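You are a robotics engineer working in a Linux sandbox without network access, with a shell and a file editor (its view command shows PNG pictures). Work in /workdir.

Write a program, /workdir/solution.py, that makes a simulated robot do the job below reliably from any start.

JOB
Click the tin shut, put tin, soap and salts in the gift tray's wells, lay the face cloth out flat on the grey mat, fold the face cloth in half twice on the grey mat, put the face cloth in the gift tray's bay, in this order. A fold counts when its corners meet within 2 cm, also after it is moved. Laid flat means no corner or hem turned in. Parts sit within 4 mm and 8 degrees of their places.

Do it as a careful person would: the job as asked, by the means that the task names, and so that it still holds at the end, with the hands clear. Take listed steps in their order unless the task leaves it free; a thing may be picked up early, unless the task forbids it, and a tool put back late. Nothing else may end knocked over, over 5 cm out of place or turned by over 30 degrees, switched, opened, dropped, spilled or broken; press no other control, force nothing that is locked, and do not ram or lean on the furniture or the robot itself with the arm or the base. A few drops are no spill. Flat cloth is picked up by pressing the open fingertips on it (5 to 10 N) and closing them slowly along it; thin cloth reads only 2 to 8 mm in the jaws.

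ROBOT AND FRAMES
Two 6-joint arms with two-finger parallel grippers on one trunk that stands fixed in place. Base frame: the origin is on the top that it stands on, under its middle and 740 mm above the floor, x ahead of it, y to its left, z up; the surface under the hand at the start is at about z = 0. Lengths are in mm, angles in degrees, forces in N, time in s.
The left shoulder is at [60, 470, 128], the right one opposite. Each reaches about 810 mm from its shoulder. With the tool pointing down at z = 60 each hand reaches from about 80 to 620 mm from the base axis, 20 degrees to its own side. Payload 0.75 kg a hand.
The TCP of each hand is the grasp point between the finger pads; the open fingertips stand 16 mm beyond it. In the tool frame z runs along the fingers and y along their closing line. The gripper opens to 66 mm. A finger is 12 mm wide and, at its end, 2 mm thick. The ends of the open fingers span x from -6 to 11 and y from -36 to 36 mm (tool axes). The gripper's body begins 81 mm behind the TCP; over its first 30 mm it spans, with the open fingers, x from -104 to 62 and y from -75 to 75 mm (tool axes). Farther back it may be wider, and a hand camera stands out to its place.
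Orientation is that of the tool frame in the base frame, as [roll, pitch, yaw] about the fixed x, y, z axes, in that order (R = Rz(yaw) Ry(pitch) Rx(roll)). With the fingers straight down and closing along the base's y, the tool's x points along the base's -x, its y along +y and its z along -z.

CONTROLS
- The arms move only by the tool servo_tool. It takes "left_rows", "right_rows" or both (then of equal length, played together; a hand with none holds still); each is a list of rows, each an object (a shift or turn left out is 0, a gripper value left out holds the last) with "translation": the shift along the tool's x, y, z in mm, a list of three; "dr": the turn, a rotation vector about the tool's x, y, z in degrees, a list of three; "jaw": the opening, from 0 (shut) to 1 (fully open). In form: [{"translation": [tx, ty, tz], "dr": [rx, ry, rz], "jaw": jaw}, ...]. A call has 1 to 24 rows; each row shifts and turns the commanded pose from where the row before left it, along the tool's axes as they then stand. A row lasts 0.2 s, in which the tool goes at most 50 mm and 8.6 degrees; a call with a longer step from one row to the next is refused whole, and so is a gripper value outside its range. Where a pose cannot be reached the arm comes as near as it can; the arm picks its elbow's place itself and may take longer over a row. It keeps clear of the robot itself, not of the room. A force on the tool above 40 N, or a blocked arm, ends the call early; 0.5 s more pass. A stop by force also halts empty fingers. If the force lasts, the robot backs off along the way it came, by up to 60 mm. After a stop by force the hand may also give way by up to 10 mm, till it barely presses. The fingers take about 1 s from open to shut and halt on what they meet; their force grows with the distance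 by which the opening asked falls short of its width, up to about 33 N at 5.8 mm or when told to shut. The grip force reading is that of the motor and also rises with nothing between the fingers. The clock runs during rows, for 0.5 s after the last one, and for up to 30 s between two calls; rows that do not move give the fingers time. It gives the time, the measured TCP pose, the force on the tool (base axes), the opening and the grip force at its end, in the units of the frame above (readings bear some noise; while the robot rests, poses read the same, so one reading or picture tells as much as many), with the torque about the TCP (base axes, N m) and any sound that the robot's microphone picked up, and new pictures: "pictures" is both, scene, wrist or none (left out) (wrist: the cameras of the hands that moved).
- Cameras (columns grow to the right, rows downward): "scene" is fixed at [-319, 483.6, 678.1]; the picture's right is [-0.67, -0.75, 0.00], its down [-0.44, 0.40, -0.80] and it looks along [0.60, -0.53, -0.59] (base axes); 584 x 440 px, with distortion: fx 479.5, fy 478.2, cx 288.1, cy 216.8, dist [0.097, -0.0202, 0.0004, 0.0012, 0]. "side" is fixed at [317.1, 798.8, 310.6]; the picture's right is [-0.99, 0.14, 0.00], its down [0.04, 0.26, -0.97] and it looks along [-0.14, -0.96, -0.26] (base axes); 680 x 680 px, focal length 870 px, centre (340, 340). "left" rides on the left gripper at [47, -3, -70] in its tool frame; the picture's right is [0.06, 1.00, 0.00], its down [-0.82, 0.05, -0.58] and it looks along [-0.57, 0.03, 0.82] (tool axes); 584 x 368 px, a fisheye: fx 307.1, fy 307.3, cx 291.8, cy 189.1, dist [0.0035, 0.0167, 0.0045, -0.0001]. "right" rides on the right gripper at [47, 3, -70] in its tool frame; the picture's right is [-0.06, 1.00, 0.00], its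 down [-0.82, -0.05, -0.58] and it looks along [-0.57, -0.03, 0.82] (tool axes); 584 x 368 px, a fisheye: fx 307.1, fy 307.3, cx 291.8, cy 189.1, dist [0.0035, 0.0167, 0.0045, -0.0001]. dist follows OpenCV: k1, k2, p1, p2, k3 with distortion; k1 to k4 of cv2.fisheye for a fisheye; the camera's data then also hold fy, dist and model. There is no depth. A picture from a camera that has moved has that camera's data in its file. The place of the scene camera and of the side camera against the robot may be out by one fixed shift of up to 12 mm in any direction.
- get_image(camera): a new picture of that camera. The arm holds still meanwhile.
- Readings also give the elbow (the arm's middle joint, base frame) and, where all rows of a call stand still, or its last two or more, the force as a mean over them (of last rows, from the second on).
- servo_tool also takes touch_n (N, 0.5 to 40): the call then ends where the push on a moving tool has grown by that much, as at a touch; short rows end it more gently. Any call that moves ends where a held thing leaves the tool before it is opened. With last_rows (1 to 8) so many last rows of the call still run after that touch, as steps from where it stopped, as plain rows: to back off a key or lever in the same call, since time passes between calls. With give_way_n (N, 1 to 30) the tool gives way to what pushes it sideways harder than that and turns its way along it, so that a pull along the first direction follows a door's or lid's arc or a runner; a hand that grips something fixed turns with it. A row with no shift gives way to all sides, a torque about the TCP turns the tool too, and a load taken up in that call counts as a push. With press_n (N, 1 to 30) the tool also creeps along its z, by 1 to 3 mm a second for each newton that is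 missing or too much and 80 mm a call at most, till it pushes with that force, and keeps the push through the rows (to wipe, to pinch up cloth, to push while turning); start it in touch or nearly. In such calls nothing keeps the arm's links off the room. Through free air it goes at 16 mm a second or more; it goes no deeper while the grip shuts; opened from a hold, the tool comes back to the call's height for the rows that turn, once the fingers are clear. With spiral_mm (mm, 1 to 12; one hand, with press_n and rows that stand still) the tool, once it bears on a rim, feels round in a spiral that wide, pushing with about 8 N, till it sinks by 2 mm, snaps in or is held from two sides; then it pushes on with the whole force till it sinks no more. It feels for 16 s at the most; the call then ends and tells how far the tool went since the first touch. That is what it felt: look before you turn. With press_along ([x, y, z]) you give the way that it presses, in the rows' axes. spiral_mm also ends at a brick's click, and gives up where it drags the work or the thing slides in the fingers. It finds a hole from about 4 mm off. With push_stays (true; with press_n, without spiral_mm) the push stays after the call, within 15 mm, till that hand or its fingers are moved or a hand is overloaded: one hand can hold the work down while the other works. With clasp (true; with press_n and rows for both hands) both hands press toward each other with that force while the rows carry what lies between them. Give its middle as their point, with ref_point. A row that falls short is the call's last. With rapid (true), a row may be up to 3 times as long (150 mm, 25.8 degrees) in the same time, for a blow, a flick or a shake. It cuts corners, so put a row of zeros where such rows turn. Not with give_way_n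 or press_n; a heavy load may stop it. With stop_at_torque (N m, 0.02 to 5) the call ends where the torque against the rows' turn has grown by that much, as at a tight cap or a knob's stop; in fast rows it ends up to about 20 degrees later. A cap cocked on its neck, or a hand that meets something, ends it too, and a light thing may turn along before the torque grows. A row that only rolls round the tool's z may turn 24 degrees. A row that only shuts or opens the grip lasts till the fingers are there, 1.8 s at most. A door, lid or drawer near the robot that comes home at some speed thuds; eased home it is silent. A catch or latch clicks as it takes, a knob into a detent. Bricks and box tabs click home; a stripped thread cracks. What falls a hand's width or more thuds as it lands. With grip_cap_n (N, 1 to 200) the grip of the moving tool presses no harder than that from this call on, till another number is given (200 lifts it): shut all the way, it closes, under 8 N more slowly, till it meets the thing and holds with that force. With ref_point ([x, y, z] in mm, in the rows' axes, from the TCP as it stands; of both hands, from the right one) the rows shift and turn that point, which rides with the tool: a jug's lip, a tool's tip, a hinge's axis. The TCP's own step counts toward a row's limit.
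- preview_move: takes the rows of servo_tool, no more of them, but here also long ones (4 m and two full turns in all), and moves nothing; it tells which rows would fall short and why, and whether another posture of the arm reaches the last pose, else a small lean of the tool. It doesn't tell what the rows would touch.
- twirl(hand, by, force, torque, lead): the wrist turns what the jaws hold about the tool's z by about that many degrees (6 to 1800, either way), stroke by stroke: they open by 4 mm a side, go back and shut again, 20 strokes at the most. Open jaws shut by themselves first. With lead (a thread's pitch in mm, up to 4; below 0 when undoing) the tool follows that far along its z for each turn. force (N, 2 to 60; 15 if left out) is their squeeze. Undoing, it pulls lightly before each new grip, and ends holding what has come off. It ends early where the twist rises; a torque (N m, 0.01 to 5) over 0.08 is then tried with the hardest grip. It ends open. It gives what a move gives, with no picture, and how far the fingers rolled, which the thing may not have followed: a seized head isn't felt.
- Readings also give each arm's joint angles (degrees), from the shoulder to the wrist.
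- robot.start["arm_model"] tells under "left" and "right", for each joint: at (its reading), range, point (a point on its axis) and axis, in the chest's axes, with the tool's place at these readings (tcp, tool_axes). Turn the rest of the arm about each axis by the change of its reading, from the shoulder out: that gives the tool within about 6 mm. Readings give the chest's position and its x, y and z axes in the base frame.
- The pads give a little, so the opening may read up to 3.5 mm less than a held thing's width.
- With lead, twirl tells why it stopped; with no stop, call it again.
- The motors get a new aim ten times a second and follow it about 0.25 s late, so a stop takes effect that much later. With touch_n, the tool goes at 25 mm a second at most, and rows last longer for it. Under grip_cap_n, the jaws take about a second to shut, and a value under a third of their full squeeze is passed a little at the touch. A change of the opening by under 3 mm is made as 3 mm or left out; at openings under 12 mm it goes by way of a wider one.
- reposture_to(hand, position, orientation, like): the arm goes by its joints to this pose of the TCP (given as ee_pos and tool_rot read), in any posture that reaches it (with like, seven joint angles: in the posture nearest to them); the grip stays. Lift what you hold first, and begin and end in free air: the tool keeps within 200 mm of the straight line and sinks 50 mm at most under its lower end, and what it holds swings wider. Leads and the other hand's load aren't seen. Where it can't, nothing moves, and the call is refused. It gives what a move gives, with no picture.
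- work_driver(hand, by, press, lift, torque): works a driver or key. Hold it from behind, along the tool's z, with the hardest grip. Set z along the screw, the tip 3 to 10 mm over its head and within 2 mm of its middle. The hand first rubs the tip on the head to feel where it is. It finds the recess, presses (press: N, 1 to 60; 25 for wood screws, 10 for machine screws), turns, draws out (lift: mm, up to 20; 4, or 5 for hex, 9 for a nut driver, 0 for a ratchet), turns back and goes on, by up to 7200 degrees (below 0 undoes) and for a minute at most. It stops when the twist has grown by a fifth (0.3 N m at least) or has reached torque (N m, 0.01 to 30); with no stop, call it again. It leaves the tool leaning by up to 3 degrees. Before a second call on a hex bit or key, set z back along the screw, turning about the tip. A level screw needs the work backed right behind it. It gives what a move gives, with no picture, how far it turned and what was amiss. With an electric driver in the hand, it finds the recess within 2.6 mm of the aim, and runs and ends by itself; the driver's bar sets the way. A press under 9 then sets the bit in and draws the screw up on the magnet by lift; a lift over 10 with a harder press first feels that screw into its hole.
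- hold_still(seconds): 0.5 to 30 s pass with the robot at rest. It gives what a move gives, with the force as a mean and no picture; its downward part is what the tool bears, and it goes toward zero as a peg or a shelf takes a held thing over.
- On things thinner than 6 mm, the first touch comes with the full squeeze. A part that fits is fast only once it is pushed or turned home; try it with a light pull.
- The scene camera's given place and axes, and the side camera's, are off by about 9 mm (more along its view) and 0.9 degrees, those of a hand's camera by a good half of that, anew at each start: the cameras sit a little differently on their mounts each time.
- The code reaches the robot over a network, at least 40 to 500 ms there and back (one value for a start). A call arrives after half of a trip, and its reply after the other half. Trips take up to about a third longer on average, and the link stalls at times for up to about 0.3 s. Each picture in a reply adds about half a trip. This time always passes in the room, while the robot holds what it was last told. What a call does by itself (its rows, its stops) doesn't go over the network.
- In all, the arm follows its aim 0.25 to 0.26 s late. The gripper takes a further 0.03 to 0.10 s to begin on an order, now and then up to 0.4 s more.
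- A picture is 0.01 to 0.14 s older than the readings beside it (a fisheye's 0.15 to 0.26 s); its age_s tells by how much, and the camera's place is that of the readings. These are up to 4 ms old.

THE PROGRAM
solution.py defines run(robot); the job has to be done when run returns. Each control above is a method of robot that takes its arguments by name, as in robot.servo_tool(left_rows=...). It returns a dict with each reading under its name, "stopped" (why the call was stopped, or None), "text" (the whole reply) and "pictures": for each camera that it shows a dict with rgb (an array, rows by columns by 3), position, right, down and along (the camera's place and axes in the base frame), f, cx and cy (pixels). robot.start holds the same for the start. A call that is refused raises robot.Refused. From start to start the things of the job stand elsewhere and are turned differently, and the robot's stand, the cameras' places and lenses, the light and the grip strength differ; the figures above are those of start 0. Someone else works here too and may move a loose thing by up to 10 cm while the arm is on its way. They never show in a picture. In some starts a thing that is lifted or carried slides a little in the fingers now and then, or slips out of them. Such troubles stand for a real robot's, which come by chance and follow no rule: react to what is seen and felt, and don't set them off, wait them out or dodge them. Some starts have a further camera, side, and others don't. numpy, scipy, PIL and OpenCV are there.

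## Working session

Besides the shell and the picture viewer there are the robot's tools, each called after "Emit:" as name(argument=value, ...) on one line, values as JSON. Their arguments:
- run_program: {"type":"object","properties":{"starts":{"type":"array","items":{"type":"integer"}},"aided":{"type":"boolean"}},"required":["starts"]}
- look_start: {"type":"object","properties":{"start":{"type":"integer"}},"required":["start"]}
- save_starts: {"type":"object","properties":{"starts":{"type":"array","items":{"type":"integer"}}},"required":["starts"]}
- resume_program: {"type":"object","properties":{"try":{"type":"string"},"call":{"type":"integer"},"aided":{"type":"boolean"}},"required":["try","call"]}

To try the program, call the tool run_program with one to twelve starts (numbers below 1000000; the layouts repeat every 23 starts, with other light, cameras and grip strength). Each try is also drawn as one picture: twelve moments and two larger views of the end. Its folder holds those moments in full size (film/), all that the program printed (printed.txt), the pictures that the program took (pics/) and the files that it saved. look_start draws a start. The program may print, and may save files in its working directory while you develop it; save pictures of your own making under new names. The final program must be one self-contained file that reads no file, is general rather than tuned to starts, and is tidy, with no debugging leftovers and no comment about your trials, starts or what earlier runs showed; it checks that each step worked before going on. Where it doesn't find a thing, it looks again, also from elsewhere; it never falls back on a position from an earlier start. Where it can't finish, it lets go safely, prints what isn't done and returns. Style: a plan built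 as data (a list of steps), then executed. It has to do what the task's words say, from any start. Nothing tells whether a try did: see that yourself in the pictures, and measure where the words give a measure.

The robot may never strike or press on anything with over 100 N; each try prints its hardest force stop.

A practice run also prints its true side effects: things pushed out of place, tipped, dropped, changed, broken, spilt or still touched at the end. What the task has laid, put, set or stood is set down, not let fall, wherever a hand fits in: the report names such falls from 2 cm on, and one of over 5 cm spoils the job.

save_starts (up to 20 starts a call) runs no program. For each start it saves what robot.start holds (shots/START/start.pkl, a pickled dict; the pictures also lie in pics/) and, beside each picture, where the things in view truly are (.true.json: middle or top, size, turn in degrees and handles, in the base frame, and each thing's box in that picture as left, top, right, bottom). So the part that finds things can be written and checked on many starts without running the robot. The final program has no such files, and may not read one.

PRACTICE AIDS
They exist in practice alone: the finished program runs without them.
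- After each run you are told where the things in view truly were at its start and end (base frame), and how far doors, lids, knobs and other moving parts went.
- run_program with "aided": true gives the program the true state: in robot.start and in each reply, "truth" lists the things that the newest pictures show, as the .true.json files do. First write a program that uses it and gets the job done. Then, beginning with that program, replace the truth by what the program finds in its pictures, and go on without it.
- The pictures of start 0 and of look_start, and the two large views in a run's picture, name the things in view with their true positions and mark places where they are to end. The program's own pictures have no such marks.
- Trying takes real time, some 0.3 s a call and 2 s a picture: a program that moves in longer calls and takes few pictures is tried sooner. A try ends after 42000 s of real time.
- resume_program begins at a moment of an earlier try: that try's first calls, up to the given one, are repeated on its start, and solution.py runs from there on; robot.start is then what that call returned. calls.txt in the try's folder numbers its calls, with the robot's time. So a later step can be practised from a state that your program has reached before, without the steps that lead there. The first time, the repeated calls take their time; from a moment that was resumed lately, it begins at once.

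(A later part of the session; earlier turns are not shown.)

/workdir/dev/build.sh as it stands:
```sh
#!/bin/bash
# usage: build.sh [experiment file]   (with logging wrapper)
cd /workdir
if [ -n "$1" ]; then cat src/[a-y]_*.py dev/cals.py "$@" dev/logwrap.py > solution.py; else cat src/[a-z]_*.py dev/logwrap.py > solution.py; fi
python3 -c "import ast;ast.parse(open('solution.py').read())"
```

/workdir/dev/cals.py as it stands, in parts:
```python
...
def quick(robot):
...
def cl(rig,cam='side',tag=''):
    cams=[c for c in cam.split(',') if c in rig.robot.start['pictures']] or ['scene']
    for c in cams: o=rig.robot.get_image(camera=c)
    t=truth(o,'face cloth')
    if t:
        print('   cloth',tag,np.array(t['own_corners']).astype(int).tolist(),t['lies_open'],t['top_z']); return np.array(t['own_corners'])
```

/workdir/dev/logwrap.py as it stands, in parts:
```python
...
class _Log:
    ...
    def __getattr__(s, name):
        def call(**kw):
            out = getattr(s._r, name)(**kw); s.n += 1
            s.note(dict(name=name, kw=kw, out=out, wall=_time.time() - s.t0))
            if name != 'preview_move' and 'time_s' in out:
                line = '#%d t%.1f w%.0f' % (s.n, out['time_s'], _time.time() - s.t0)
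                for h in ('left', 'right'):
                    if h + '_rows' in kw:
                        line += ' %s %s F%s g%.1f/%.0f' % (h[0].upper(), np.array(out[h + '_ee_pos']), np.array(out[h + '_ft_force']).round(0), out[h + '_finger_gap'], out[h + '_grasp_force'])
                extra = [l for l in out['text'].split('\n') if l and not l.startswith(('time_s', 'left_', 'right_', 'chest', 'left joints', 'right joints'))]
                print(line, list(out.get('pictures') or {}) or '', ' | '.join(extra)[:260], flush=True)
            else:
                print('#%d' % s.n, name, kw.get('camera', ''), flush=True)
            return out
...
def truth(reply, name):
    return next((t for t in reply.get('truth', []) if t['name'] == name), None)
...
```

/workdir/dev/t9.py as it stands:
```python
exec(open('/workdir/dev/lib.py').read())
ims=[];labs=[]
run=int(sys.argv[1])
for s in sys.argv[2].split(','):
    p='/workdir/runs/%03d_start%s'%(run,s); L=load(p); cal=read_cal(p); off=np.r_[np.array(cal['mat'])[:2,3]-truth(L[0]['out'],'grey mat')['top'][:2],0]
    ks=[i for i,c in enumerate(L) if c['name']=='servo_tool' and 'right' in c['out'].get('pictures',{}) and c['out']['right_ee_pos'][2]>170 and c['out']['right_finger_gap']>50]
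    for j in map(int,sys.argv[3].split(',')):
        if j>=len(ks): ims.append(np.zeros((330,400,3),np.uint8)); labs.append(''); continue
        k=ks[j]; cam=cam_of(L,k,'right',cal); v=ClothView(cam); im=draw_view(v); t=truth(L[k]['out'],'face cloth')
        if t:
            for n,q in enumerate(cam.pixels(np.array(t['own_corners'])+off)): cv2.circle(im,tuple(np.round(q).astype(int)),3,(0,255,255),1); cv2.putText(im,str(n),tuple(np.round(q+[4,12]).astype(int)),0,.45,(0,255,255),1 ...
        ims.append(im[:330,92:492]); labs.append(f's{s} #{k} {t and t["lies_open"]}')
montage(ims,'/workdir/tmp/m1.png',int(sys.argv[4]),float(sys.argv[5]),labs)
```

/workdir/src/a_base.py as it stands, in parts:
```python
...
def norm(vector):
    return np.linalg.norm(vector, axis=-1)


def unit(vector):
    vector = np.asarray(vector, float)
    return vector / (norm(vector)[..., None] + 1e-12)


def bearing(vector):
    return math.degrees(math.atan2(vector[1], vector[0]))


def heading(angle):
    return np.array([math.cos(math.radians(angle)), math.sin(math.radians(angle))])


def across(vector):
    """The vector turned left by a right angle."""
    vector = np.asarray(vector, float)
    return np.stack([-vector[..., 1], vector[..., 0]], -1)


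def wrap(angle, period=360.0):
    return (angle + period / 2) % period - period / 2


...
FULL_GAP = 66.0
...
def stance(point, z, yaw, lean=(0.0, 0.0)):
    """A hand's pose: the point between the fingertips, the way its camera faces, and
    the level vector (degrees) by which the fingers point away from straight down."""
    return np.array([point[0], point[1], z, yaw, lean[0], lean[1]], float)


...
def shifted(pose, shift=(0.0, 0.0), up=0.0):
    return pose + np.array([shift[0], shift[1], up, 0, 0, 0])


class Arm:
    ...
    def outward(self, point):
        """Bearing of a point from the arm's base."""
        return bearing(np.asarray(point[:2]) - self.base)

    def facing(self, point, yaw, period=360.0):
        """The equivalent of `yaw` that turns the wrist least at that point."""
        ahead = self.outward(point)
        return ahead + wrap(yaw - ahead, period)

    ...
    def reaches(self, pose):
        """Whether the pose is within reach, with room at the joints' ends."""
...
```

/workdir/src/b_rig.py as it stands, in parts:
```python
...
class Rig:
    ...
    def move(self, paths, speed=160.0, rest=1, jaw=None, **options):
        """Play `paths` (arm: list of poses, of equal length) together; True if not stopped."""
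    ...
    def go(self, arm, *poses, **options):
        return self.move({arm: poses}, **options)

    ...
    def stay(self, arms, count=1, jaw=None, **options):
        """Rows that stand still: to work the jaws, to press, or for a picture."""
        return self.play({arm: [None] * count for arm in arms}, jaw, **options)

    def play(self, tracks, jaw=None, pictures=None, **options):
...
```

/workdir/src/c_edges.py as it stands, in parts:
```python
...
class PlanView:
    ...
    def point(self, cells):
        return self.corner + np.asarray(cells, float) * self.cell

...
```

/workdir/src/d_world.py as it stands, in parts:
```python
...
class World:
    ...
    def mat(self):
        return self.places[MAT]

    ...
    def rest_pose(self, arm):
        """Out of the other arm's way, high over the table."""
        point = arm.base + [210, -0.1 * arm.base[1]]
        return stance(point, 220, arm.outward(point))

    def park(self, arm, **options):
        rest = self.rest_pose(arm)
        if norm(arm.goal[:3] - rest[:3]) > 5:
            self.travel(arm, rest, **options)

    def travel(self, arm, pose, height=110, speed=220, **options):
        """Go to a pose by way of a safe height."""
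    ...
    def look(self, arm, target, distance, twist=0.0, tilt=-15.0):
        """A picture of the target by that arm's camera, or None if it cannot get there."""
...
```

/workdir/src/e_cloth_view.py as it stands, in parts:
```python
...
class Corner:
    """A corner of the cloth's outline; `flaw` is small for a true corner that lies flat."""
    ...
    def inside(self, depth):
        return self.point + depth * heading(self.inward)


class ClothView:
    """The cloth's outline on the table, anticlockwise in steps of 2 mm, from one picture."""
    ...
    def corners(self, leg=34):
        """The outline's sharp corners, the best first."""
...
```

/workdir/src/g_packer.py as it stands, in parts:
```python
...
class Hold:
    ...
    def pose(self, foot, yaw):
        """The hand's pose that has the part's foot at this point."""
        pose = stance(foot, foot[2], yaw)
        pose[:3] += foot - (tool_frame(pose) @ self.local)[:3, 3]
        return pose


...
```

View /workdir/tmp/m1.png

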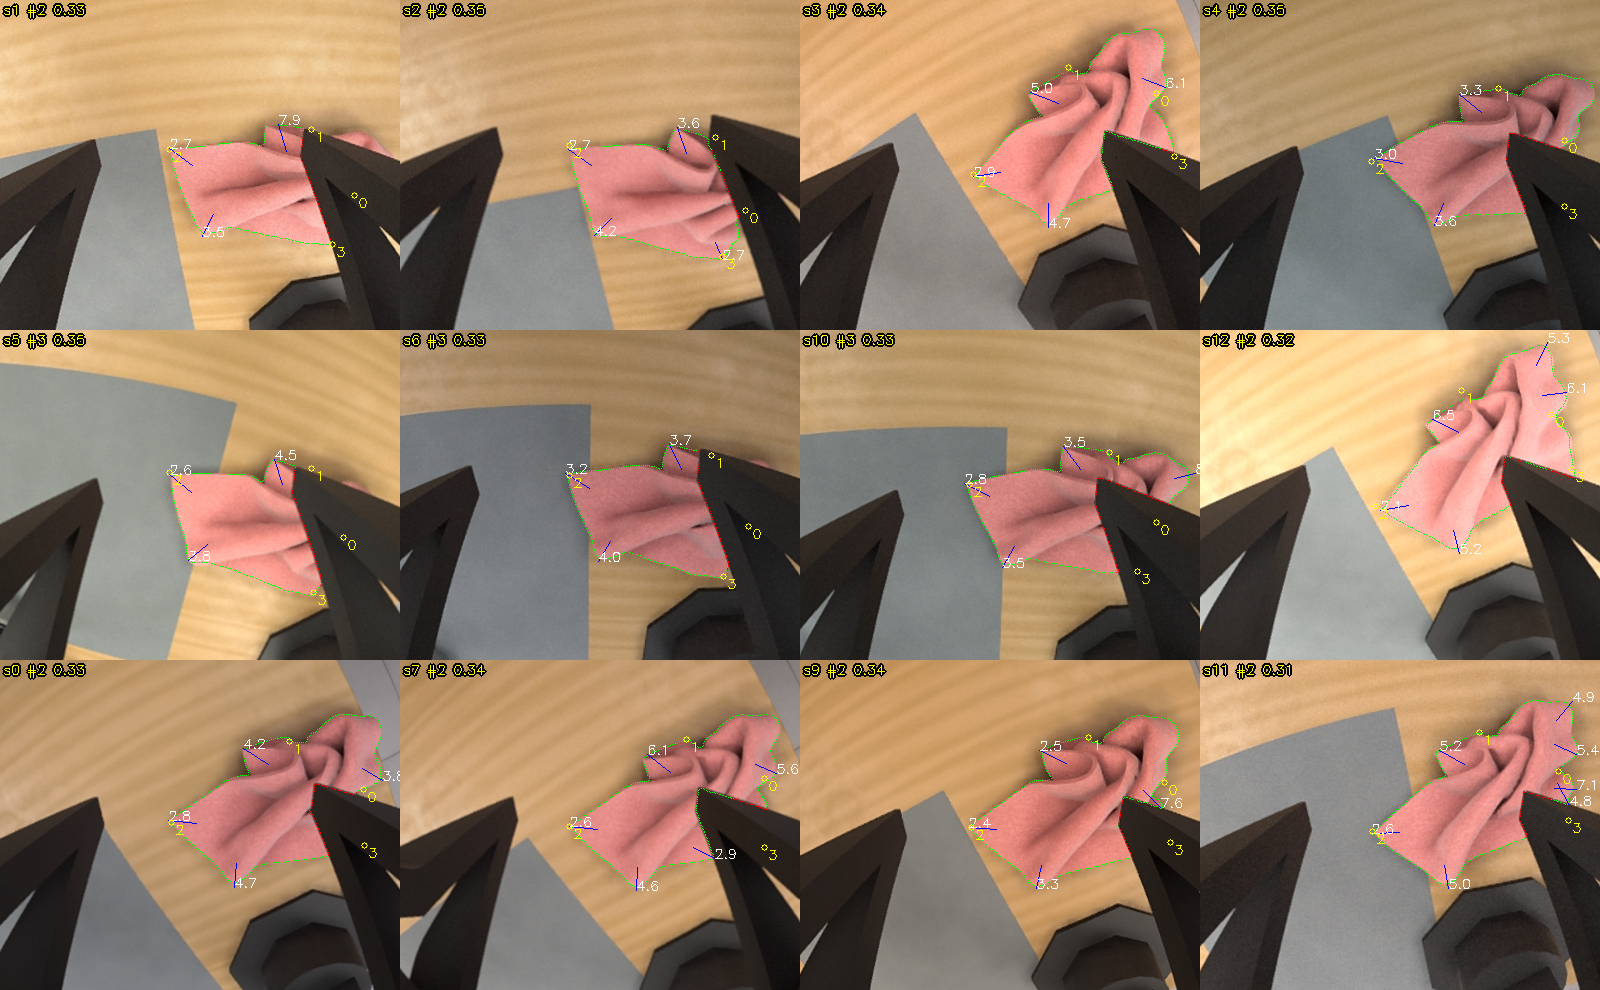

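```bash
cd /workdir && cat > dev/x.py <<'E'

def leaning(arm,pose,way=None):
    for more in range(0,60,3):
        p=pose.copy(); p[4:]+=heading(arm.outward(pose) if way is None else way)*more
        if arm.reaches(p): return p
    print('! unreachable',arm.side,pose); return pose
def grip_pose(arm,p,yaw,z=0,lean=0,period=360):
    """lean only across the closing line"""
    yaw=arm.facing(p,yaw,period); d=heading(yaw); d=d*np.sign(d@heading(arm.outward(p)))
    return leaning(arm,stance(p,z,yaw,d*lean),bearing(d))
def pinch(W,grips,gap=60,force=6,steps=5,shift=None,pictures='wrist'):
    """grips {arm: pose at contact}"""
    rig=W.rig
    for a,g in grips.items(): W.travel(a,leaning(a,shifted(g,up=40)),jaw=gap,height=80,rest=0)
    rig.move({a:[shifted(g,up=16)] for a,g in grips.items()},speed=80,rest=0)
    rig.move({a:[shifted(g,up=8)] for a,g in grips.items()},speed=60,rest=0)
    jaws=[gap]*7+list(np.linspace(gap,0,steps+1)[1:])+[0]
    rig.stay(list(grips),len(jaws),jaw=jaws,press_n=force,pictures=pictures)
    for a,g in grips.items(): print('   pinch',a.side,a.gap,'off',a.pose()-g)
    return all(a.gap>1 for a in grips)
def nearest(v,p):
    cs=v.corners(); print('   corners',[(c.point.round(),round(c.inward),round(c.angle),round(float(c.flaw),1)) for c in cs],'area',round(v.area),v.whole)
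    c=min(cs,key=lambda c:norm(c.point-p[:2])); print('   chosen off by',c.point-p[:2]); return c
def high_look(W,arm,p,twist=150,dist=400,tilt=-15):
    cam=W.look(arm,p,dist,twist,tilt); return ClothView(cam)
def begin(robot):
    s,rig,W,L,R=quick(robot)
    off=np.r_[W.mat[:2,3]-np.array(truth(robot.start,'grey mat')['top'][:2]),0]
    rig.move({arm:[W.rest_pose(arm)] for arm in W.arms},speed=220,jaw=FULL_GAP)
    return s,rig,W,L,R,off
def both(rig,way,**kw): return rig.move({a:[w[a] for w in way] for a in way[0]},**kw)
def square(C,k):
    a,b=unit(C[(k+1)%4,:2]-C[k,:2]),unit(C[k-1,:2]-C[k,:2]); return Corner(C[k,:2],bearing(a+b),90,0)
def sides(C): return np.r_[norm(C-np.roll(C,1,0)),norm(C[0]-C[2]),norm(C[1]-C[3])].round().astype(int).tolist()
def opened(rig): return truth(rig.robot._last,'face cloth')['lies_open']
def edge_grip(arm,c,side,a=36,b=15):
    """side=+1: the held hem runs from the corner along inward+45"""
    hem=heading(c.inward+45*side); deep=heading(c.inward-45*side)
    return grip_pose(arm,c.point+hem*b+deep*a,bearing(hem))
def drag_in(robot,rig,W,R,off,Q=(290,-65.),h=14,dia=True):
    C=np.array(truth(robot.start,'face cloth')['own_corners'])+off
    c=nearest(high_look(W,R,C[2,:2]*.7+.3*C[:,:2].mean(0),150,330),C[2])
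    for k in range(2):
        if pinch(W,{R:grip_pose(R,c.inside(44),c.inward+90*dia,period=180)},gap=62 if dia else 56): break
        print('! fail A')
    else: return None
    Q=np.array(Q); a=R.goal.copy(); way=bearing(Q-a[:2]); spin=wrap(way+180-c.inward)
    e=stance(Q,h,a[3]+spin)
    rig.go(R,shifted(a,unit(Q-a[:2])*15,up=h-a[2]),e,stance(e,9,e[3]),speed=120,rest=0)
    us=np.linspace(0,1,6)[1:]
    rig.play({R:[shifted(R.goal,heading(way)*26*u*dia) for u in us]},jaw=list(56*us)); rig.go(R,shifted(R.goal,up=70),speed=140,rest=0)
    return Q
def flatten(robot,rig,W,L,R,off,C,sep=240,press=0,a=36):
    vw=high_look(W,R,C[:,:2].mean(0),150,420); C=cl(rig,'scene','dragged')+off; c2=nearest(vw,C[2]); c3=nearest(vw,C[3])
    print('! seen',round(norm(c2.point-C[2,:2])),round(c2.flaw,1),round(norm(c3.point-C[3,:2])),round(c3.flaw,1))
    if norm(c3.point-C[3,:2])>15 or norm(c2.point-C[2,:2])>15: return print('! corner not seen')
    if not pinch(W,{R:edge_grip(R,c3,1,a)}): return print('! fail R3')
    if not pinch(W,{L:edge_grip(L,c2,-1,a)}): return print('! fail L2')
    m=W.mat[:2,3]; yl=min(m[1]+165,-45); xn=m[0]+178-280; ym=yl-140
    def pair(x,z,s=sep,roll=8): return {L:leaning(L,stance((x,ym+s/2),z,-90,(0,-roll)),-90),R:leaning(R,stance((x,ym-s/2),z,90,(0,roll)),90)}
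    x1=xn+a+30
    both(rig,[{L:shifted(L.goal,up=20),R:shifted(R.goal,up=20)},pair(300,180,sep-20),pair(x1+270,270)],speed=140,rest=1); cl(rig,'side','hanging'); print('! gaps',L.gap,R.gap)
    both(rig,[pair(x1+270-270*u,z) for u,z in ((.2,228),(.4,172),(.6,112),(.8,50),(1,11))],speed=120,rest=1); cl(rig,'side','laid'); print('  ',L.pose(),R.pose())
    us=np.linspace(0,1,7)[1:]
    rig.play({h:[pair(x1-30*u,8-press)[h] for u in np.r_[0,us]] for h in (L,R)},jaw=list(60*np.r_[0,us]))
    rig.move({h:[leaning(h,shifted(h.goal,up=50))] for h in (L,R)},rest=0)
    C=cl(rig,'side','released')+off; print('! flat',sides(C),opened(rig))
    return C
def midfold(rig,W,L,R,off,C,way=1,lean=35,force=6,b=15,top=175,bias=0):
    fwd=unit(C[0,:2]+C[1,:2]-C[2,:2]-C[3,:2]); lf=across(fwd)
    ml,mr=(C[1,:2]+C[2,:2])/2+fwd*bias,(C[0,:2]+C[3,:2])/2+fwd*bias
    if not pinch(W,{L:grip_pose(L,ml-lf*b,bearing(-lf),lean=8),R:grip_pose(R,mr+lf*b,bearing(lf),lean=8)},gap=64,force=force): return print('! fail fold pinch')
    cl(rig,'side','pinched'); g={h:h.goal.copy() for h in (L,R)}; d=fwd*way
    def pair(x,z,t=0):
        out={}
        for h in (L,R):
            p=shifted(g[h],d*x); p[2]=z; p[4:]-=d*t; out[h]=leaning(h,p,bearing(-lf if h is L else lf))
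        return out
    both(rig,[pair(0,30),pair(-20,100),pair(-70,top)],speed=100,rest=1); cl(rig,'side','lifted'); print('! gaps',L.gap,R.gap)
    both(rig,[pair(-60,125),pair(-25,90,lean*.3),pair(15,52,lean*.6),pair(50,26,lean),pair(65,18,lean)],speed=90,rest=1); cl(rig,'side','down')
    rig.stay([L,R],3,jaw=22)
    both(rig,[pair(65+45,18+35,lean),pair(65+50,100,lean/2)],speed=90,rest=0)
    C=cl(rig,'side','folded')+off; print('! fold',way,lean,'meet',(C[2]-C[1]).round().astype(int),(C[3]-C[0]).round().astype(int),'top',truth(rig.robot._last,'face cloth')['top_z'])
    return C
E
python3 - <<'E'
import re
p='/workdir/dev/logwrap.py'; s=open(p).read()
s=s.replace("out = getattr(s._r, name)(**kw); s.n += 1","out = getattr(s._r, name)(**kw); s.n += 1; s._last = out")
open(p,'w').write(s)
E
cat > dev/e10.py <<'E'

def run(robot):
    s,rig,W,L,R,off=begin(robot); v=[1,2,8,10,11,12,15,16,5,6,14,0].index(s)
    C=np.array(truth(robot.start,'face cloth')['own_corners'])+off
    Q=drag_in(robot,rig,W,R,off,Q=[(290,-75),(250,-85),(330,-70)][v%3],h=[14,30][v//6],dia=v%2==0)
    if Q is None: return
    C=flatten(robot,rig,W,L,R,off,C+np.r_[Q-C[2,:2],0],sep=[240,246][v%2],press=[0,5][v//2%2])
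    if C is None: return
    way=[1,-1][v%2]
    C=midfold(rig,W,L,R,off,C,way=way,lean=[35,20,45][v%3])
    if C is None: return
    W.park(L)
    fwd=across(unit(C[0,:2]+C[3,:2]-C[1,:2]-C[2,:2])); lf=across(fwd)
    mid=C[:,:2].mean(0)+fwd*way*68
    vw=high_look(W,R,mid,150,380)
    if not pinch(W,{R:grip_pose(R,mid+fwd*way*[0,25][v//2%2],bearing(fwd),z=6,period=180)},gap=64,force=[6,12][v//4%2]): return print('! fail fold2 pinch')
    print('! f2 gap',R.gap); g=R.goal.copy()
    def at(y,z,t=0):
        p=shifted(g,lf*y); p[2]=z; p[4:]-=lf*t; return leaning(R,p)
    rig.go(R,at(0,40),at(0,110),at(-20,175),speed=100,rest=1); cl(rig,'side,scene','lifted2')
    rig.go(R,at(-10,125),at(25,90,10),at(65,55,20),at(100,32,35),at(115,24,35),speed=90,rest=1); cl(rig,'side','down2')
    rig.stay([R],3,jaw=34); rig.go(R,at(160,60,35),at(165,110,15),speed=90,rest=0)
    vw=high_look(W,R,mid+lf*60,150,330)
    C=cl(rig,'side','folded2')+off; print('! fold2',(C-C[0]).round().astype(int)[1:].tolist(),'top',truth(rig.robot._last,'face cloth')['top_z'])
E
dev/build.sh dev/x.py dev/e10.py
```

```text
(no output)
```

Emit:
run_program(starts=[1,2,8,10,11,12,15,16,5,6,14,0], aided=true)

```text
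start 1: the program ran to its end; ended at 42 s after 14 calls; force stops 0; side effects: none; picture: runs/012_start1/film.png
truly, at the start (base frame, mm): scrub tin middle [242.0, 87.0, 23.0], turned 88.0 degrees; soap bar middle [340.0, 181.0, 20.0], turned 80.0 degrees; bath salt tube middle [244.0, 187.0, 37.0], turned 88.0 degrees; tin lid middle [339.0, 85.0, 12.0], turned 88.0 degrees; face cloth middle [306.0, -437.0, 22.0], its own corners [[272.0, -508.0, 3.0], [355.0, -454.0, 3.0], [352.0, -302.0, 3.0], [209.0, -481.0, 4.0]], 33% lying open; grey mat top [185.0, -110.0, 0.0], turned 90.0 degrees; gift tray's bay top [297.0, 135.0, 6.0], turned 88.0 degrees; gift tray middle [256.0, 136.0, 12.0], turned 88.0 degrees; cotton bud pot middle [675.0, -380.0, 48.0], turned -75.0 degrees
truly, at the end (base frame, mm): scrub tin middle [242.0, 87.0, 23.0], turned 88.0 degrees; soap bar middle [340.0, 181.0, 20.0], turned 80.0 degrees; bath salt tube middle [244.0, 187.0, 37.0], turned 88.0 degrees; tin lid middle [339.0, 85.0, 12.0], turned 88.0 degrees; face cloth middle [306.0, -428.0, 18.0], its own corners [[272.0, -509.0, 7.0], [355.0, -454.0, 3.0], [363.0, -280.0, 3.0], [205.0, -476.0, 6.0]], 37% lying open; grey mat top [185.0, -110.0, 0.0], turned 90.0 degrees; gift tray's bay top [297.0, 135.0, 6.0], turned 88.0 degrees; gift tray middle [256.0, 136.0, 12.0], turned 88.0 degrees
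wall 223 s | ! seen 3 1.6 157 27.5 / ! corner not seen

start 2: the program ran to its end; ended at 38 s after 12 calls; force stops 0; side effects: none; picture: runs/012_start2/film.png
truly, at the start (base frame, mm): scrub tin middle [237.0, 245.0, 23.0], turned 31.0 degrees; soap bar middle [369.0, 215.0, 20.0], turned 23.0 degrees; bath salt tube middle [321.0, 298.0, 37.0], turned 31.0 degrees; tin lid middle [289.0, 163.0, 12.0], turned 31.0 degrees; face cloth middle [350.0, -418.0, 20.0], its own corners [[304.0, -480.0, 3.0], [399.0, -447.0, 3.0], [419.0, -292.0, 3.0], [246.0, -448.0, 4.0]], 35% lying open; grey mat top [185.0, -110.0, 0.0], turned 90.0 degrees; gift tray's bay top [307.0, 225.0, 6.0], turned 31.0 degrees; gift tray middle [286.0, 260.0, 12.0], turned 31.0 degrees
truly, at the end (base frame, mm): scrub tin middle [237.0, 245.0, 23.0], turned 31.0 degrees; soap bar middle [369.0, 215.0, 20.0], turned 23.0 degrees; bath salt tube middle [321.0, 298.0, 37.0], turned 31.0 degrees; tin lid middle [289.0, 163.0, 12.0], turned 31.0 degrees; face cloth middle [291.0, -235.0, 12.0], its own corners [[316.0, -413.0, 3.0], [400.0, -243.0, 4.0], [243.0, -46.0, 27.0], [199.0, -302.0, 7.0]], 56% lying open; grey mat top [185.0, -110.0, 0.0], turned 90.0 degrees; gift tray's bay top [307.0, 225.0, 6.0], turned 31.0 degrees; gift tray middle [286.0, 260.0, 12.0], turned 31.0 degrees
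wall 274 s | ! seen 35 24.7 4 2.9 / ! corner not seen

start 8: the program ran to its end; ended at 77 s after 22 calls; force stops 0; side effects: face cloth is still touched; picture: runs/012_start8/film.png
truly, at the start (base frame, mm): scrub tin middle [213.0, 35.0, 23.0], turned 41.0 degrees; soap bar middle [349.0, 29.0, 20.0], turned 33.0 degrees; bath salt tube middle [287.0, 103.0, 37.0], turned 41.0 degrees; tin lid middle [279.0, -36.0, 12.0], turned 41.0 degrees; face cloth middle [294.0, -450.0, 21.0], its own corners [[263.0, -521.0, 5.0], [346.0, -465.0, 3.0], [330.0, -313.0, 3.0], [199.0, -499.0, 6.0]], 34% lying open; grey mat top [185.0, -160.0, 0.0], turned 90.0 degrees; gift tray's bay top [286.0, 28.0, 6.0], turned 41.0 degrees
truly, at the end (base frame, mm): scrub tin middle [191.0, 91.0, 23.0], turned 48.0 degrees; soap bar middle [327.0, 100.0, 20.0], turned 40.0 degrees; bath salt tube middle [257.0, 166.0, 37.0], turned 48.0 degrees; tin lid middle [264.0, 27.0, 12.0], turned 48.0 degrees; face cloth middle [301.0, -224.0, 9.0], its own corners [[285.0, -395.0, 3.0], [386.0, -307.0, 4.0], [351.0, -43.0, 3.0], [171.0, -240.0, 5.0]], 64% lying open; grey mat top [185.0, -160.0, 0.0], turned 90.0 degrees; gift tray's bay top [264.0, 93.0, 6.0], turned 48.0 degrees; gift tray middle [234.0, 120.0, 12.0], turned 48.0 degrees
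wall 633 s | ! seen 1 3.6 2 2.3 / ! unreachable left [ 352.7  -80.6    0.  -154.7    0.     0. ] / ! fail L2

start 10: the program ran to its end; ended at 34 s after 12 calls; force stops 0; side effects: none; picture: runs/012_start10/film.png
truly, at the start (base frame, mm): scrub tin middle [221.0, 225.0, 23.0], turned -8.0 degrees; soap bar middle [304.0, 118.0, 20.0], turned -16.0 degrees; bath salt tube middle [320.0, 213.0, 37.0], turned -8.0 degrees; tin lid middle [209.0, 129.0, 12.0], turned -8.0 degrees; face cloth middle [302.0, -391.0, 21.0], its own corners [[282.0, -464.0, 8.0], [356.0, -397.0, 3.0], [315.0, -250.0, 3.0], [216.0, -455.0, 5.0]], 33% lying open; grey mat top [185.0, -110.0, 0.0], turned 90.0 degrees; gift tray's bay top [263.0, 166.0, 6.0], turned -8.0 degrees; gift tray middle [269.0, 206.0, 12.0], turned -8.0 degrees
truly, at the end (base frame, mm): scrub tin middle [221.0, 225.0, 23.0], turned -8.0 degrees; soap bar middle [304.0, 118.0, 20.0], turned -16.0 degrees; bath salt tube middle [320.0, 213.0, 37.0], turned -8.0 degrees; tin lid middle [209.0, 129.0, 12.0], turned -8.0 degrees; face cloth middle [290.0, -236.0, 11.0], its own corners [[320.0, -408.0, 3.0], [381.0, -283.0, 4.0], [297.0, -47.0, 34.0], [154.0, -261.0, 5.0]], 60% lying open; grey mat top [185.0, -110.0, 0.0], turned 90.0 degrees; gift tray's bay top [263.0, 166.0, 6.0], turned -8.0 degrees; gift tray middle [269.0, 206.0, 12.0], turned -8.0 degrees
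wall 184 s | ! seen 37 20.3 2 2.3 / ! corner not seen

start 11: the program ran to its end; ended at 48 s after 18 calls; force stops 0; side effects: none; picture: runs/012_start11/film.png
truly, at the start (base frame, mm): scrub tin middle [231.0, 211.0, 23.0], turned -39.0 degrees; soap bar middle [249.0, 76.0, 20.0], turned -47.0 degrees; bath salt tube middle [311.0, 150.0, 37.0], turned -39.0 degrees; tin lid middle [172.0, 134.0, 12.0], turned -39.0 degrees; face cloth middle [285.0, -480.0, 23.0], its own corners [[284.0, -554.0, 6.0], [335.0, -471.0, 3.0], [251.0, -342.0, 3.0], [225.0, -564.0, 4.0]], 31% lying open; grey mat top [185.0, -210.0, 0.0], turned 90.0 degrees; gift tray's bay top [237.0, 138.0, 6.0], turned -39.0 degrees; gift tray middle [263.0, 170.0, 12.0], turned -39.0 degrees
truly, at the end (base frame, mm): scrub tin middle [231.0, 211.0, 23.0], turned -39.0 degrees; soap bar middle [249.0, 76.0, 20.0], turned -47.0 degrees; bath salt tube middle [311.0, 150.0, 37.0], turned -39.0 degrees; tin lid middle [172.0, 134.0, 12.0], turned -39.0 degrees; face cloth middle [266.0, -199.0, 11.0], its own corners [[278.0, -359.0, 3.0], [343.0, -270.0, 4.0], [258.0, -17.0, 3.0], [196.0, -272.0, 3.0]], 50% lying open; grey mat top [185.0, -210.0, 0.0], turned 90.0 degrees; gift tray's bay top [237.0, 138.0, 6.0], turned -39.0 degrees; gift tray middle [263.0, 170.0, 12.0], turned -39.0 degrees
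wall 345 s | ! fail A / ! seen 3 2.2 32 3.8 / ! corner not seen

start 12: the program ran to its end; ended at 42 s after 11 calls; force stops 0; side effects: none; picture: runs/012_start12/film.png
truly, at the start (base frame, mm): scrub tin middle [222.0, 262.0, 23.0], turned -75.0 degrees; soap bar middle [156.0, 144.0, 20.0], turned -83.0 degrees; bath salt tube middle [249.0, 166.0, 37.0], turned -75.0 degrees; tin lid middle [129.0, 236.0, 12.0], turned -75.0 degrees; face cloth middle [309.0, -542.0, 23.0], its own corners [[299.0, -616.0, 5.0], [359.0, -537.0, 3.0], [291.0, -402.0, 3.0], [231.0, -619.0, 4.0]], 32% lying open; grey mat top [185.0, -210.0, 0.0], turned 90.0 degrees; gift tray's bay top [183.0, 201.0, 6.0], turned -75.0 degrees; gift tray middle [223.0, 211.0, 12.0], turned -75.0 degrees
truly, at the end (base frame, mm): scrub tin middle [222.0, 262.0, 23.0], turned -75.0 degrees; soap bar middle [156.0, 144.0, 20.0], turned -83.0 degrees; bath salt tube middle [249.0, 166.0, 37.0], turned -75.0 degrees; tin lid middle [129.0, 236.0, 12.0], turned -75.0 degrees; face cloth middle [314.0, -220.0, 8.0], its own corners [[292.0, -413.0, 3.0], [423.0, -270.0, 4.0], [339.0, -25.0, 22.0], [154.0, -204.0, 5.0]], 77% lying open; grey mat top [185.0, -210.0, 0.0], turned 90.0 degrees; gift tray's bay top [183.0, 201.0, 6.0], turned -75.0 degrees; gift tray middle [223.0, 211.0, 12.0], turned -75.0 degrees
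wall 275 s | ! seen 71 12.9 96 2.3 / ! corner not seen

start 15: the program ran to its end; ended at 39 s after 14 calls; force stops 1, the hardest at 49 N; side effects: none; picture: runs/012_start15/film.png
truly, at the start (base frame, mm): scrub tin middle [225.0, 52.0, 23.0], turned 45.0 degrees; soap bar middle [361.0, 55.0, 20.0], turned 37.0 degrees; bath salt tube middle [295.0, 124.0, 37.0], turned 45.0 degrees; tin lid middle [295.0, -15.0, 12.0], turned 45.0 degrees; face cloth middle [323.0, -411.0, 21.0], its own corners [[309.0, -487.0, 7.0], [379.0, -418.0, 3.0], [335.0, -269.0, 3.0], [246.0, -479.0, 4.0]], 34% lying open; grey mat top [185.0, -110.0, 0.0], turned 90.0 degrees; gift tray's bay top [298.0, 50.0, 6.0], turned 45.0 degrees; gift tray middle [269.0, 79.0, 12.0], turned 45.0 degrees; cotton bud pot middle [675.0, -380.0, 48.0], turned -75.0 degrees; jar candle middle [665.0, -500.0, 45.0], turned -100.0 degrees
truly, at the end (base frame, mm): scrub tin middle [224.0, 70.0, 23.0], turned 48.0 degrees; soap bar middle [360.0, 79.0, 20.0], turned 40.0 degrees; bath salt tube middle [290.0, 146.0, 37.0], turned 48.0 degrees; tin lid middle [297.0, 7.0, 12.0], turned 47.0 degrees; face cloth middle [309.0, -228.0, 15.0], its own corners [[314.0, -357.0, 3.0], [380.0, -291.0, 4.0], [303.0, -85.0, 6.0], [193.0, -282.0, 7.0]], 51% lying open; grey mat top [185.0, -110.0, 0.0], turned 90.0 degrees; gift tray's bay top [297.0, 73.0, 6.0], turned 48.0 degrees; gift tray middle [267.0, 100.0, 12.0], turned 48.0 degrees
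wall 226 s | ! seen 39 5.4 6 1.8 / ! corner not seen

start 16: the program ran to its end; ended at 35 s after 12 calls; force stops 0; side effects: none; picture: runs/012_start16/film.png
truly, at the start (base frame, mm): scrub tin middle [281.0, 268.0, 23.0], turned -102.0 degrees; soap bar middle [169.0, 190.0, 20.0], turned -110.0 degrees; bath salt tube middle [263.0, 169.0, 37.0], turned -102.0 degrees; tin lid middle [185.0, 285.0, 12.0], turned -102.0 degrees; face cloth middle [328.0, -442.0, 23.0], its own corners [[316.0, -513.0, 3.0], [379.0, -440.0, 3.0], [316.0, -302.0, 3.0], [243.0, -512.0, 4.0]], 32% lying open; grey mat top [185.0, -110.0, 0.0], turned 90.0 degrees; gift tray's bay top [219.0, 229.0, 6.0], turned -102.0 degrees; gift tray middle [259.0, 221.0, 12.0], turned -102.0 degrees; cotton bud pot middle [675.0, -380.0, 48.0], turned -75.0 degrees
truly, at the end (base frame, mm): scrub tin middle [281.0, 268.0, 23.0], turned -102.0 degrees; soap bar middle [169.0, 190.0, 20.0], turned -110.0 degrees; bath salt tube middle [263.0, 169.0, 37.0], turned -102.0 degrees; tin lid middle [185.0, 285.0, 12.0], turned -102.0 degrees; face cloth middle [275.0, -243.0, 12.0], its own corners [[342.0, -396.0, 3.0], [370.0, -275.0, 4.0], [242.0, -48.0, 23.0], [179.0, -305.0, 4.0]], 52% lying open; grey mat top [185.0, -110.0, 0.0], turned 90.0 degrees; gift tray's bay top [219.0, 229.0, 6.0], turned -102.0 degrees; gift tray middle [259.0, 221.0, 12.0], turned -102.0 degrees
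wall 213 s | ! seen 21 13.7 1 3.7 / ! corner not seen

start 5: the program ran to its end; ended at 156 s after 59 calls; force stops 0; side effects: none; picture: runs/012_start5/film.png
truly, at the start (base frame, mm): scrub tin middle [288.0, 172.0, 23.0], turned 105.0 degrees; soap bar middle [354.0, 290.0, 20.0], turned 97.0 degrees; bath salt tube middle [261.0, 268.0, 37.0], turned 105.0 degrees; tin lid middle [381.0, 198.0, 12.0], turned 105.0 degrees; face cloth middle [271.0, -333.0, 21.0], its own corners [[260.0, -407.0, 5.0], [327.0, -338.0, 3.0], [285.0, -192.0, 3.0], [179.0, -399.0, 5.0]], 35% lying open; grey mat top [185.0, -60.0, 0.0], turned 90.0 degrees; gift tray's bay top [327.0, 233.0, 6.0], turned 105.0 degrees; gift tray middle [287.0, 223.0, 12.0], turned 105.0 degrees; cotton bud pot middle [675.0, -330.0, 48.0], turned -75.0 degrees
truly, at the end (base frame, mm): scrub tin middle [288.0, 172.0, 23.0], turned 105.0 degrees; soap bar middle [354.0, 290.0, 20.0], turned 97.0 degrees; bath salt tube middle [261.0, 268.0, 37.0], turned 105.0 degrees; tin lid middle [381.0, 198.0, 12.0], turned 105.0 degrees; face cloth middle [219.0, -105.0, 16.0], its own corners [[205.0, -174.0, 7.0], [253.0, -175.0, 5.0], [139.0, -174.0, 6.0], [200.0, -215.0, 5.0]], 29% lying open; grey mat top [185.0, -60.0, 0.0], turned 90.0 degrees; gift tray's bay top [327.0, 233.0, 6.0], turned 105.0 degrees; gift tray middle [287.0, 223.0, 12.0], turned 105.0 degrees
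wall 1153 s | ! seen 3 1.9 6 1.8 / ! unreachable left [ 348.4  -67.9    0.  -161.     0.     0. ] / ! gaps 4.6 4.6 / ! flat [275, 276, 171, 275, 350, 351] 0.82 / ! gaps 5.0 4.4 / ! fold 1 45 meet [-102  -56    0] [-22 -37   3] top 33.0 / ! f2 gap 11.2 / ! fold2 [[48, -1, -2], [-66, 0, -1], [-5, -41, -2]] top 42.0

start 6: the program ran to its end; ended at 132 s after 57 calls; force stops 0; side effects: none; picture: runs/012_start6/film.png
truly, at the start (base frame, mm): scrub tin middle [285.0, 184.0, 23.0], turned -172.0 degrees; soap bar middle [176.0, 264.0, 20.0], turned 180.0 degrees; bath salt tube middle [186.0, 169.0, 37.0], turned -172.0 degrees; tin lid middle [270.0, 280.0, 12.0], turned -172.0 degrees; face cloth middle [277.0, -406.0, 22.0], its own corners [[249.0, -476.0, 6.0], [329.0, -418.0, 3.0], [301.0, -267.0, 3.0], [179.0, -457.0, 4.0]], 33% lying open; grey mat top [185.0, -110.0, 0.0], turned 90.0 degrees; gift tray's bay top [229.0, 230.0, 6.0], turned -172.0 degrees; gift tray middle [234.0, 189.0, 12.0], turned -172.0 degrees; cotton bud pot middle [675.0, -380.0, 48.0], turned -75.0 degrees
truly, at the end (base frame, mm): scrub tin middle [285.0, 184.0, 23.0], turned -172.0 degrees; soap bar middle [176.0, 264.0, 20.0], turned 180.0 degrees; bath salt tube middle [186.0, 169.0, 37.0], turned -172.0 degrees; tin lid middle [270.0, 280.0, 12.0], turned -172.0 degrees; face cloth middle [197.0, -117.0, 15.0], its own corners [[252.0, -200.0, 19.0], [230.0, -162.0, 2.0], [240.0, -197.0, 3.0], [226.0, -210.0, 3.0]], 27% lying open; grey mat top [185.0, -110.0, 0.0], turned 90.0 degrees; gift tray's bay top [229.0, 230.0, 6.0], turned -172.0 degrees; gift tray middle [234.0, 189.0, 12.0], turned -172.0 degrees
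wall 1040 s | ! seen 13 8.1 4 2.7 / ! gaps 3.0 7.8 / ! flat [247, 273, 227, 258, 351, 361] 0.84 / ! gaps 4.6 8.5 / ! fold -1 35 meet [20 -8 -4] [-13  -8  -8] top 38.0 / ! f2 gap 8.7 / ! fold2 [[-22, 38, -17], [-12, 3, -16], [-26, -10, -16]] top 38.0

start 14: the program ran to its end; ended at 39 s after 14 calls; force stops 0; side effects: none; picture: runs/012_start14/film.png
truly, at the start (base frame, mm): scrub tin middle [348.0, 163.0, 23.0], turned 146.0 degrees; soap bar middle [319.0, 296.0, 20.0], turned 138.0 degrees; bath salt tube middle [264.0, 217.0, 37.0], turned 146.0 degrees; tin lid middle [400.0, 245.0, 12.0], turned 146.0 degrees; face cloth middle [315.0, -392.0, 22.0], its own corners [[303.0, -464.0, 8.0], [368.0, -389.0, 3.0], [295.0, -252.0, 3.0], [242.0, -471.0, 4.0]], 33% lying open; grey mat top [185.0, -110.0, 0.0], turned 90.0 degrees; gift tray's bay top [336.0, 235.0, 6.0], turned 146.0 degrees; gift tray middle [313.0, 201.0, 12.0], turned 146.0 degrees
truly, at the end (base frame, mm): scrub tin middle [348.0, 163.0, 23.0], turned 146.0 degrees; soap bar middle [319.0, 296.0, 20.0], turned 138.0 degrees; bath salt tube middle [264.0, 217.0, 37.0], turned 146.0 degrees; tin lid middle [400.0, 245.0, 12.0], turned 146.0 degrees; face cloth middle [275.0, -233.0, 12.0], its own corners [[335.0, -383.0, 3.0], [357.0, -289.0, 4.0], [253.0, -49.0, 3.0], [196.0, -305.0, 4.0]], 53% lying open; grey mat top [185.0, -110.0, 0.0], turned 90.0 degrees; gift tray's bay top [336.0, 235.0, 6.0], turned 146.0 degrees; gift tray middle [313.0, 201.0, 12.0], turned 146.0 degrees
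wall 220 s | ! seen 235 9.7 29 9.7 / ! corner not seen

start 0: the program ran to its end; ended at 31 s after 11 calls; force stops 0; side effects: none; picture: runs/012_start0/film.png
truly, at the start (base frame, mm): scrub tin middle [314.0, 137.0, 23.0], turned 147.0 degrees; soap bar middle [282.0, 269.0, 20.0], turned 139.0 degrees; bath salt tube middle [228.0, 189.0, 37.0], turned 147.0 degrees; tin lid middle [364.0, 220.0, 12.0], turned 147.0 degrees; face cloth middle [283.0, -546.0, 22.0], its own corners [[252.0, -615.0, 6.0], [335.0, -558.0, 3.0], [316.0, -409.0, 3.0], [188.0, -594.0, 5.0]], 33% lying open; grey mat top [185.0, -160.0, 0.0], turned 90.0 degrees; gift tray's bay top [300.0, 209.0, 6.0], turned 147.0 degrees; gift tray middle [278.0, 174.0, 12.0], turned 147.0 degrees
truly, at the end (base frame, mm): scrub tin middle [314.0, 137.0, 23.0], turned 147.0 degrees; soap bar middle [282.0, 269.0, 20.0], turned 139.0 degrees; bath salt tube middle [228.0, 189.0, 37.0], turned 147.0 degrees; tin lid middle [364.0, 220.0, 12.0], turned 147.0 degrees; face cloth middle [316.0, -233.0, 10.0], its own corners [[366.0, -403.0, 3.0], [407.0, -284.0, 4.0], [333.0, -37.0, 24.0], [158.0, -230.0, 5.0]], 67% lying open; grey mat top [185.0, -160.0, 0.0], turned 90.0 degrees; gift tray's bay top [300.0, 209.0, 6.0], turned 147.0 degrees; gift tray middle [278.0, 174.0, 12.0], turned 147.0 degrees
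wall 203 s | ! seen 22 13.1 2 2.3 / ! corner not seen
```

```bash
cd /workdir && python3 dev/t9.py 12 1,2,8,10,11,12,15,16,5,6,14,0 1 4 1.0; cat runs/012_start1/trace.txt | cut -c1-330 | tail -22
```

```text
#3 t8.9 w31 R [ 391.7 -338.6  241.3] F[ 2.  1. -1.] g66.0/0 ['right'] 
   corners [(array([ 345., -302.]), -135, 84, 2.0), (array([ 240., -321.]), -34, 97, 3.4), (array([ 358., -412.]), -161, 119, 6.3)] area 17344 False
   chosen off by [ 0.4 -0. ]
#4 t14.6 w43 R [ 342.2 -330.3  131.8] F[-1. -0.  3.] g62.0/0  
#5 t17.0 w50 R [ 322.7 -332.6   56.7] F[ 1. -0.  4.] g62.0/0  
#6 t18.1 w60 R [ 322.1 -330.4   32.1] F[1. 2. 4.] g62.0/0  
#7 t18.9 w66 R [ 322.5 -331.8   24.4] F[1. 0. 4.] g62.0/0  
#8 t28.2 w172 R [ 322.9 -332.8   22.1] F[-3. -2.  7.] g2.4/4 ['right'] 
   pinch right 2.4 off [ 0.9 -1.1  6.2 -0.5  0.  -0.2]
#9 t30.1 w190 R [ 314.7 -260.8   28.2] F[-1. -0. -1.] g0.0/23  stopped in row 4 (right hand): the held thing left the tool; the commanded pose is now the measured one
#10 t31.8 w195 R [ 314.3 -235.2   32. ] F[-5. -5. -0.] g56.4/0  
#11 t33.0 w198 R [ 312.6 -234.9   97. ] F[ 1.  0. -5.] g56.4/0  
#12 t38.5 w211 R [ 307.7 -183.9  258.6] F[-2. -2. -3.] g66.0/0  
#13 t42.0 w221 R [ 309.8 -164.2  328.1] F[-2. -4. -4.] g66.0/0 ['right'] 
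#14 get_image scene
   cloth dragged [[272, -509, 7], [355, -454, 3], [363, -280, 3], [205, -476, 6]] 0.37 54.0
   corners [(array([ 358., -282.]), -130, 88, 1.6), (array([ 355., -475.]), 91, 12, 27.5)] area 5852 False
   chosen off by [ 1.8 -1.8]
   corners [(array([ 358., -282.]), -130, 88, 1.6), (array([ 355., -475.]), 91, 12, 27.5)] area 5852 False
   chosen off by [157.2   0.8]
! seen 3 1.6 157 27.5
! corner not seen
```

View /workdir/tmp/m1.png

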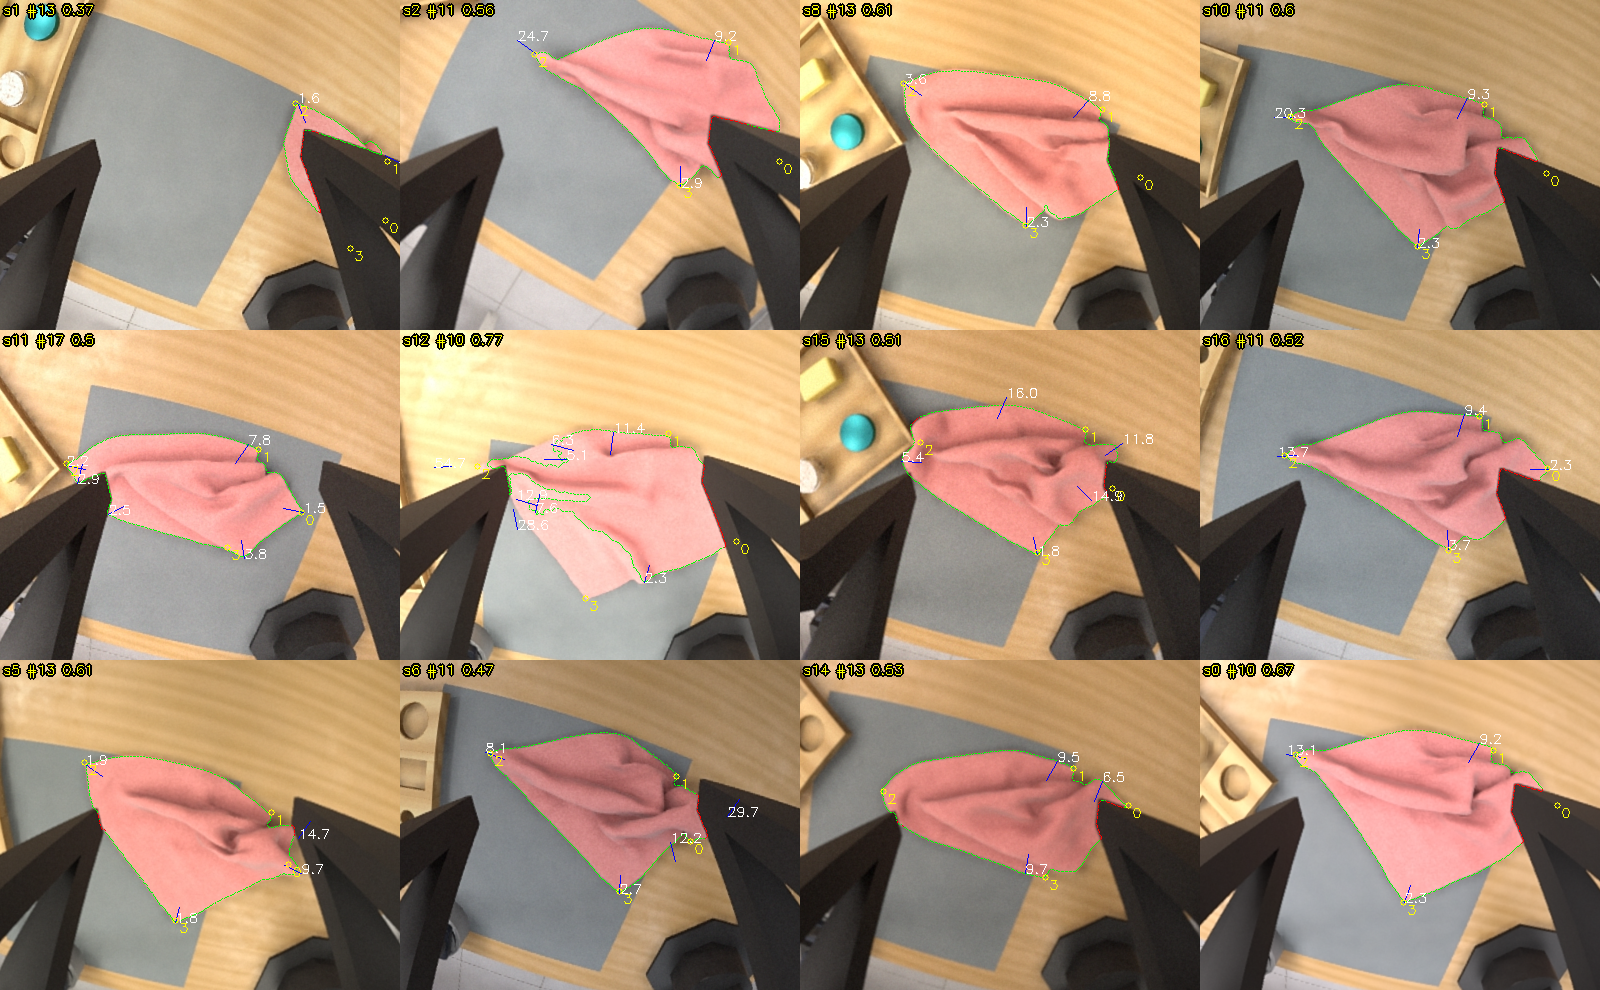

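```bash
cd /workdir && python3 dev/stage.py 12 5,6 side,right,left 6 0.75 14:99; grep -v "^#" runs/012_start5/trace.txt | cut -c1-200 | tail -32
```

```text
34
   corners [(array([ 171., -401.]), 38, 103, 2.3), (array([ 280., -192.]), -117, 84, 2.6), (array([ 322., -293.]), -139, 101, 3.2), (array([ 185., -234.]), -32, 104, 3.6)] area 19000 False
   chosen off by [-2.2 -0.3]
   pinch right 4.6 off [-0.7  0.6  3.5  0.2 -0.   0.1]
   cloth dragged [[273, -340, 3], [341, -292, 4], [355, -27, 4], [144, -196, 6]] 0.61 50.0
   corners [(array([ 135., -197.]), -4, 97, 1.8), (array([351., -29.]), -116, 97, 1.9), (array([ 261., -365.]), 79, 59, 9.7), (array([ 312., -341.]), -19, 167, 14.7)] area 45834 False
   chosen off by [-1.7 -2. ]
   corners [(array([ 135., -197.]), -4, 97, 1.8), (array([351., -29.]), -116, 97, 1.9), (array([ 261., -365.]), 79, 59, 9.7), (array([ 312., -341.]), -19, 167, 14.7)] area 45834 False
   chosen off by [-6.1 -0.9]
! seen 3 1.9 6 1.8
   pinch right 9.0 off [ 0.3  0.3  3.6 -0.1  0.1  0. ]
! unreachable left [ 348.4  -67.9    0.  -161.     0.     0. ]
   pinch left 8.8 off [-4.6  5.7  4.9 -0.1  1.  -2.1]
   cloth hanging [[421, -326, 43], [421, -60, 42], [415, -58, 251], [413, -311, 249]] 0.1 278.0
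! gaps 4.6 4.6
   cloth laid [[368, -328, 3], [339, -52, 4], [163, -55, 7], [148, -322, 3]] 0.75 28.0
   [161.9 -67.1  11.4 -89.1   1.3  -8.6] [ 153.2 -309.8   12.6   89.3    0.6    7.8]
   cloth released [[364, -265, 3], [261, -9, 4], [94, -43, 22], [94, -318, 7]] 0.82 26.0
! flat [275, 276, 171, 275, 350, 351] 0.82
   pinch left 5.4 off [ 5.8 -2.6  6.3  0.2  0.6 -0.6]
   pinch right 6.2 off [2.3 2.6 3.8 0.3 0.3 0.6]
   cloth pinched [[336, -275, 3], [238, -16, 4], [100, -53, 19], [122, -328, 7]] 0.72 28.0
   cloth lifted [[182, -312, 77], [130, -45, 104], [81, -92, 3], [181, -333, 58]] 0.17 199.0
! gaps 5.0 4.4
   cloth down [[221, -305, 3], [193, -30, 3], [90, -86, 3], [199, -342, 6]] 0.57 38.0
   cloth folded [[221, -305, 3], [192, -30, 3], [90, -86, 3], [199, -342, 6]] 0.6 33.0
! fold 1 45 meet [-102  -56    0] [-22 -37   3] top 33.0
   pinch right 11.2 off [ 1.8 -0.4  1.1 -0.   0.1 -0. ]
! f2 gap 11.2
   cloth lifted2 [[219, -217, 68], [253, -191, 41], [167, -170, 43], [211, -232, 33]] 0.15 202.0
   cloth down2 [[205, -174, 8], [253, -175, 5], [139, -174, 6], [201, -214, 5]] 0.27 48.0
   cloth folded2 [[205, -174, 7], [253, -175, 5], [139, -174, 6], [200, -215, 5]] 0.29 42.0
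! fold2 [[48, -1, -2], [-66, 0, -1], [-5, -41, -2]] top 42.0
```

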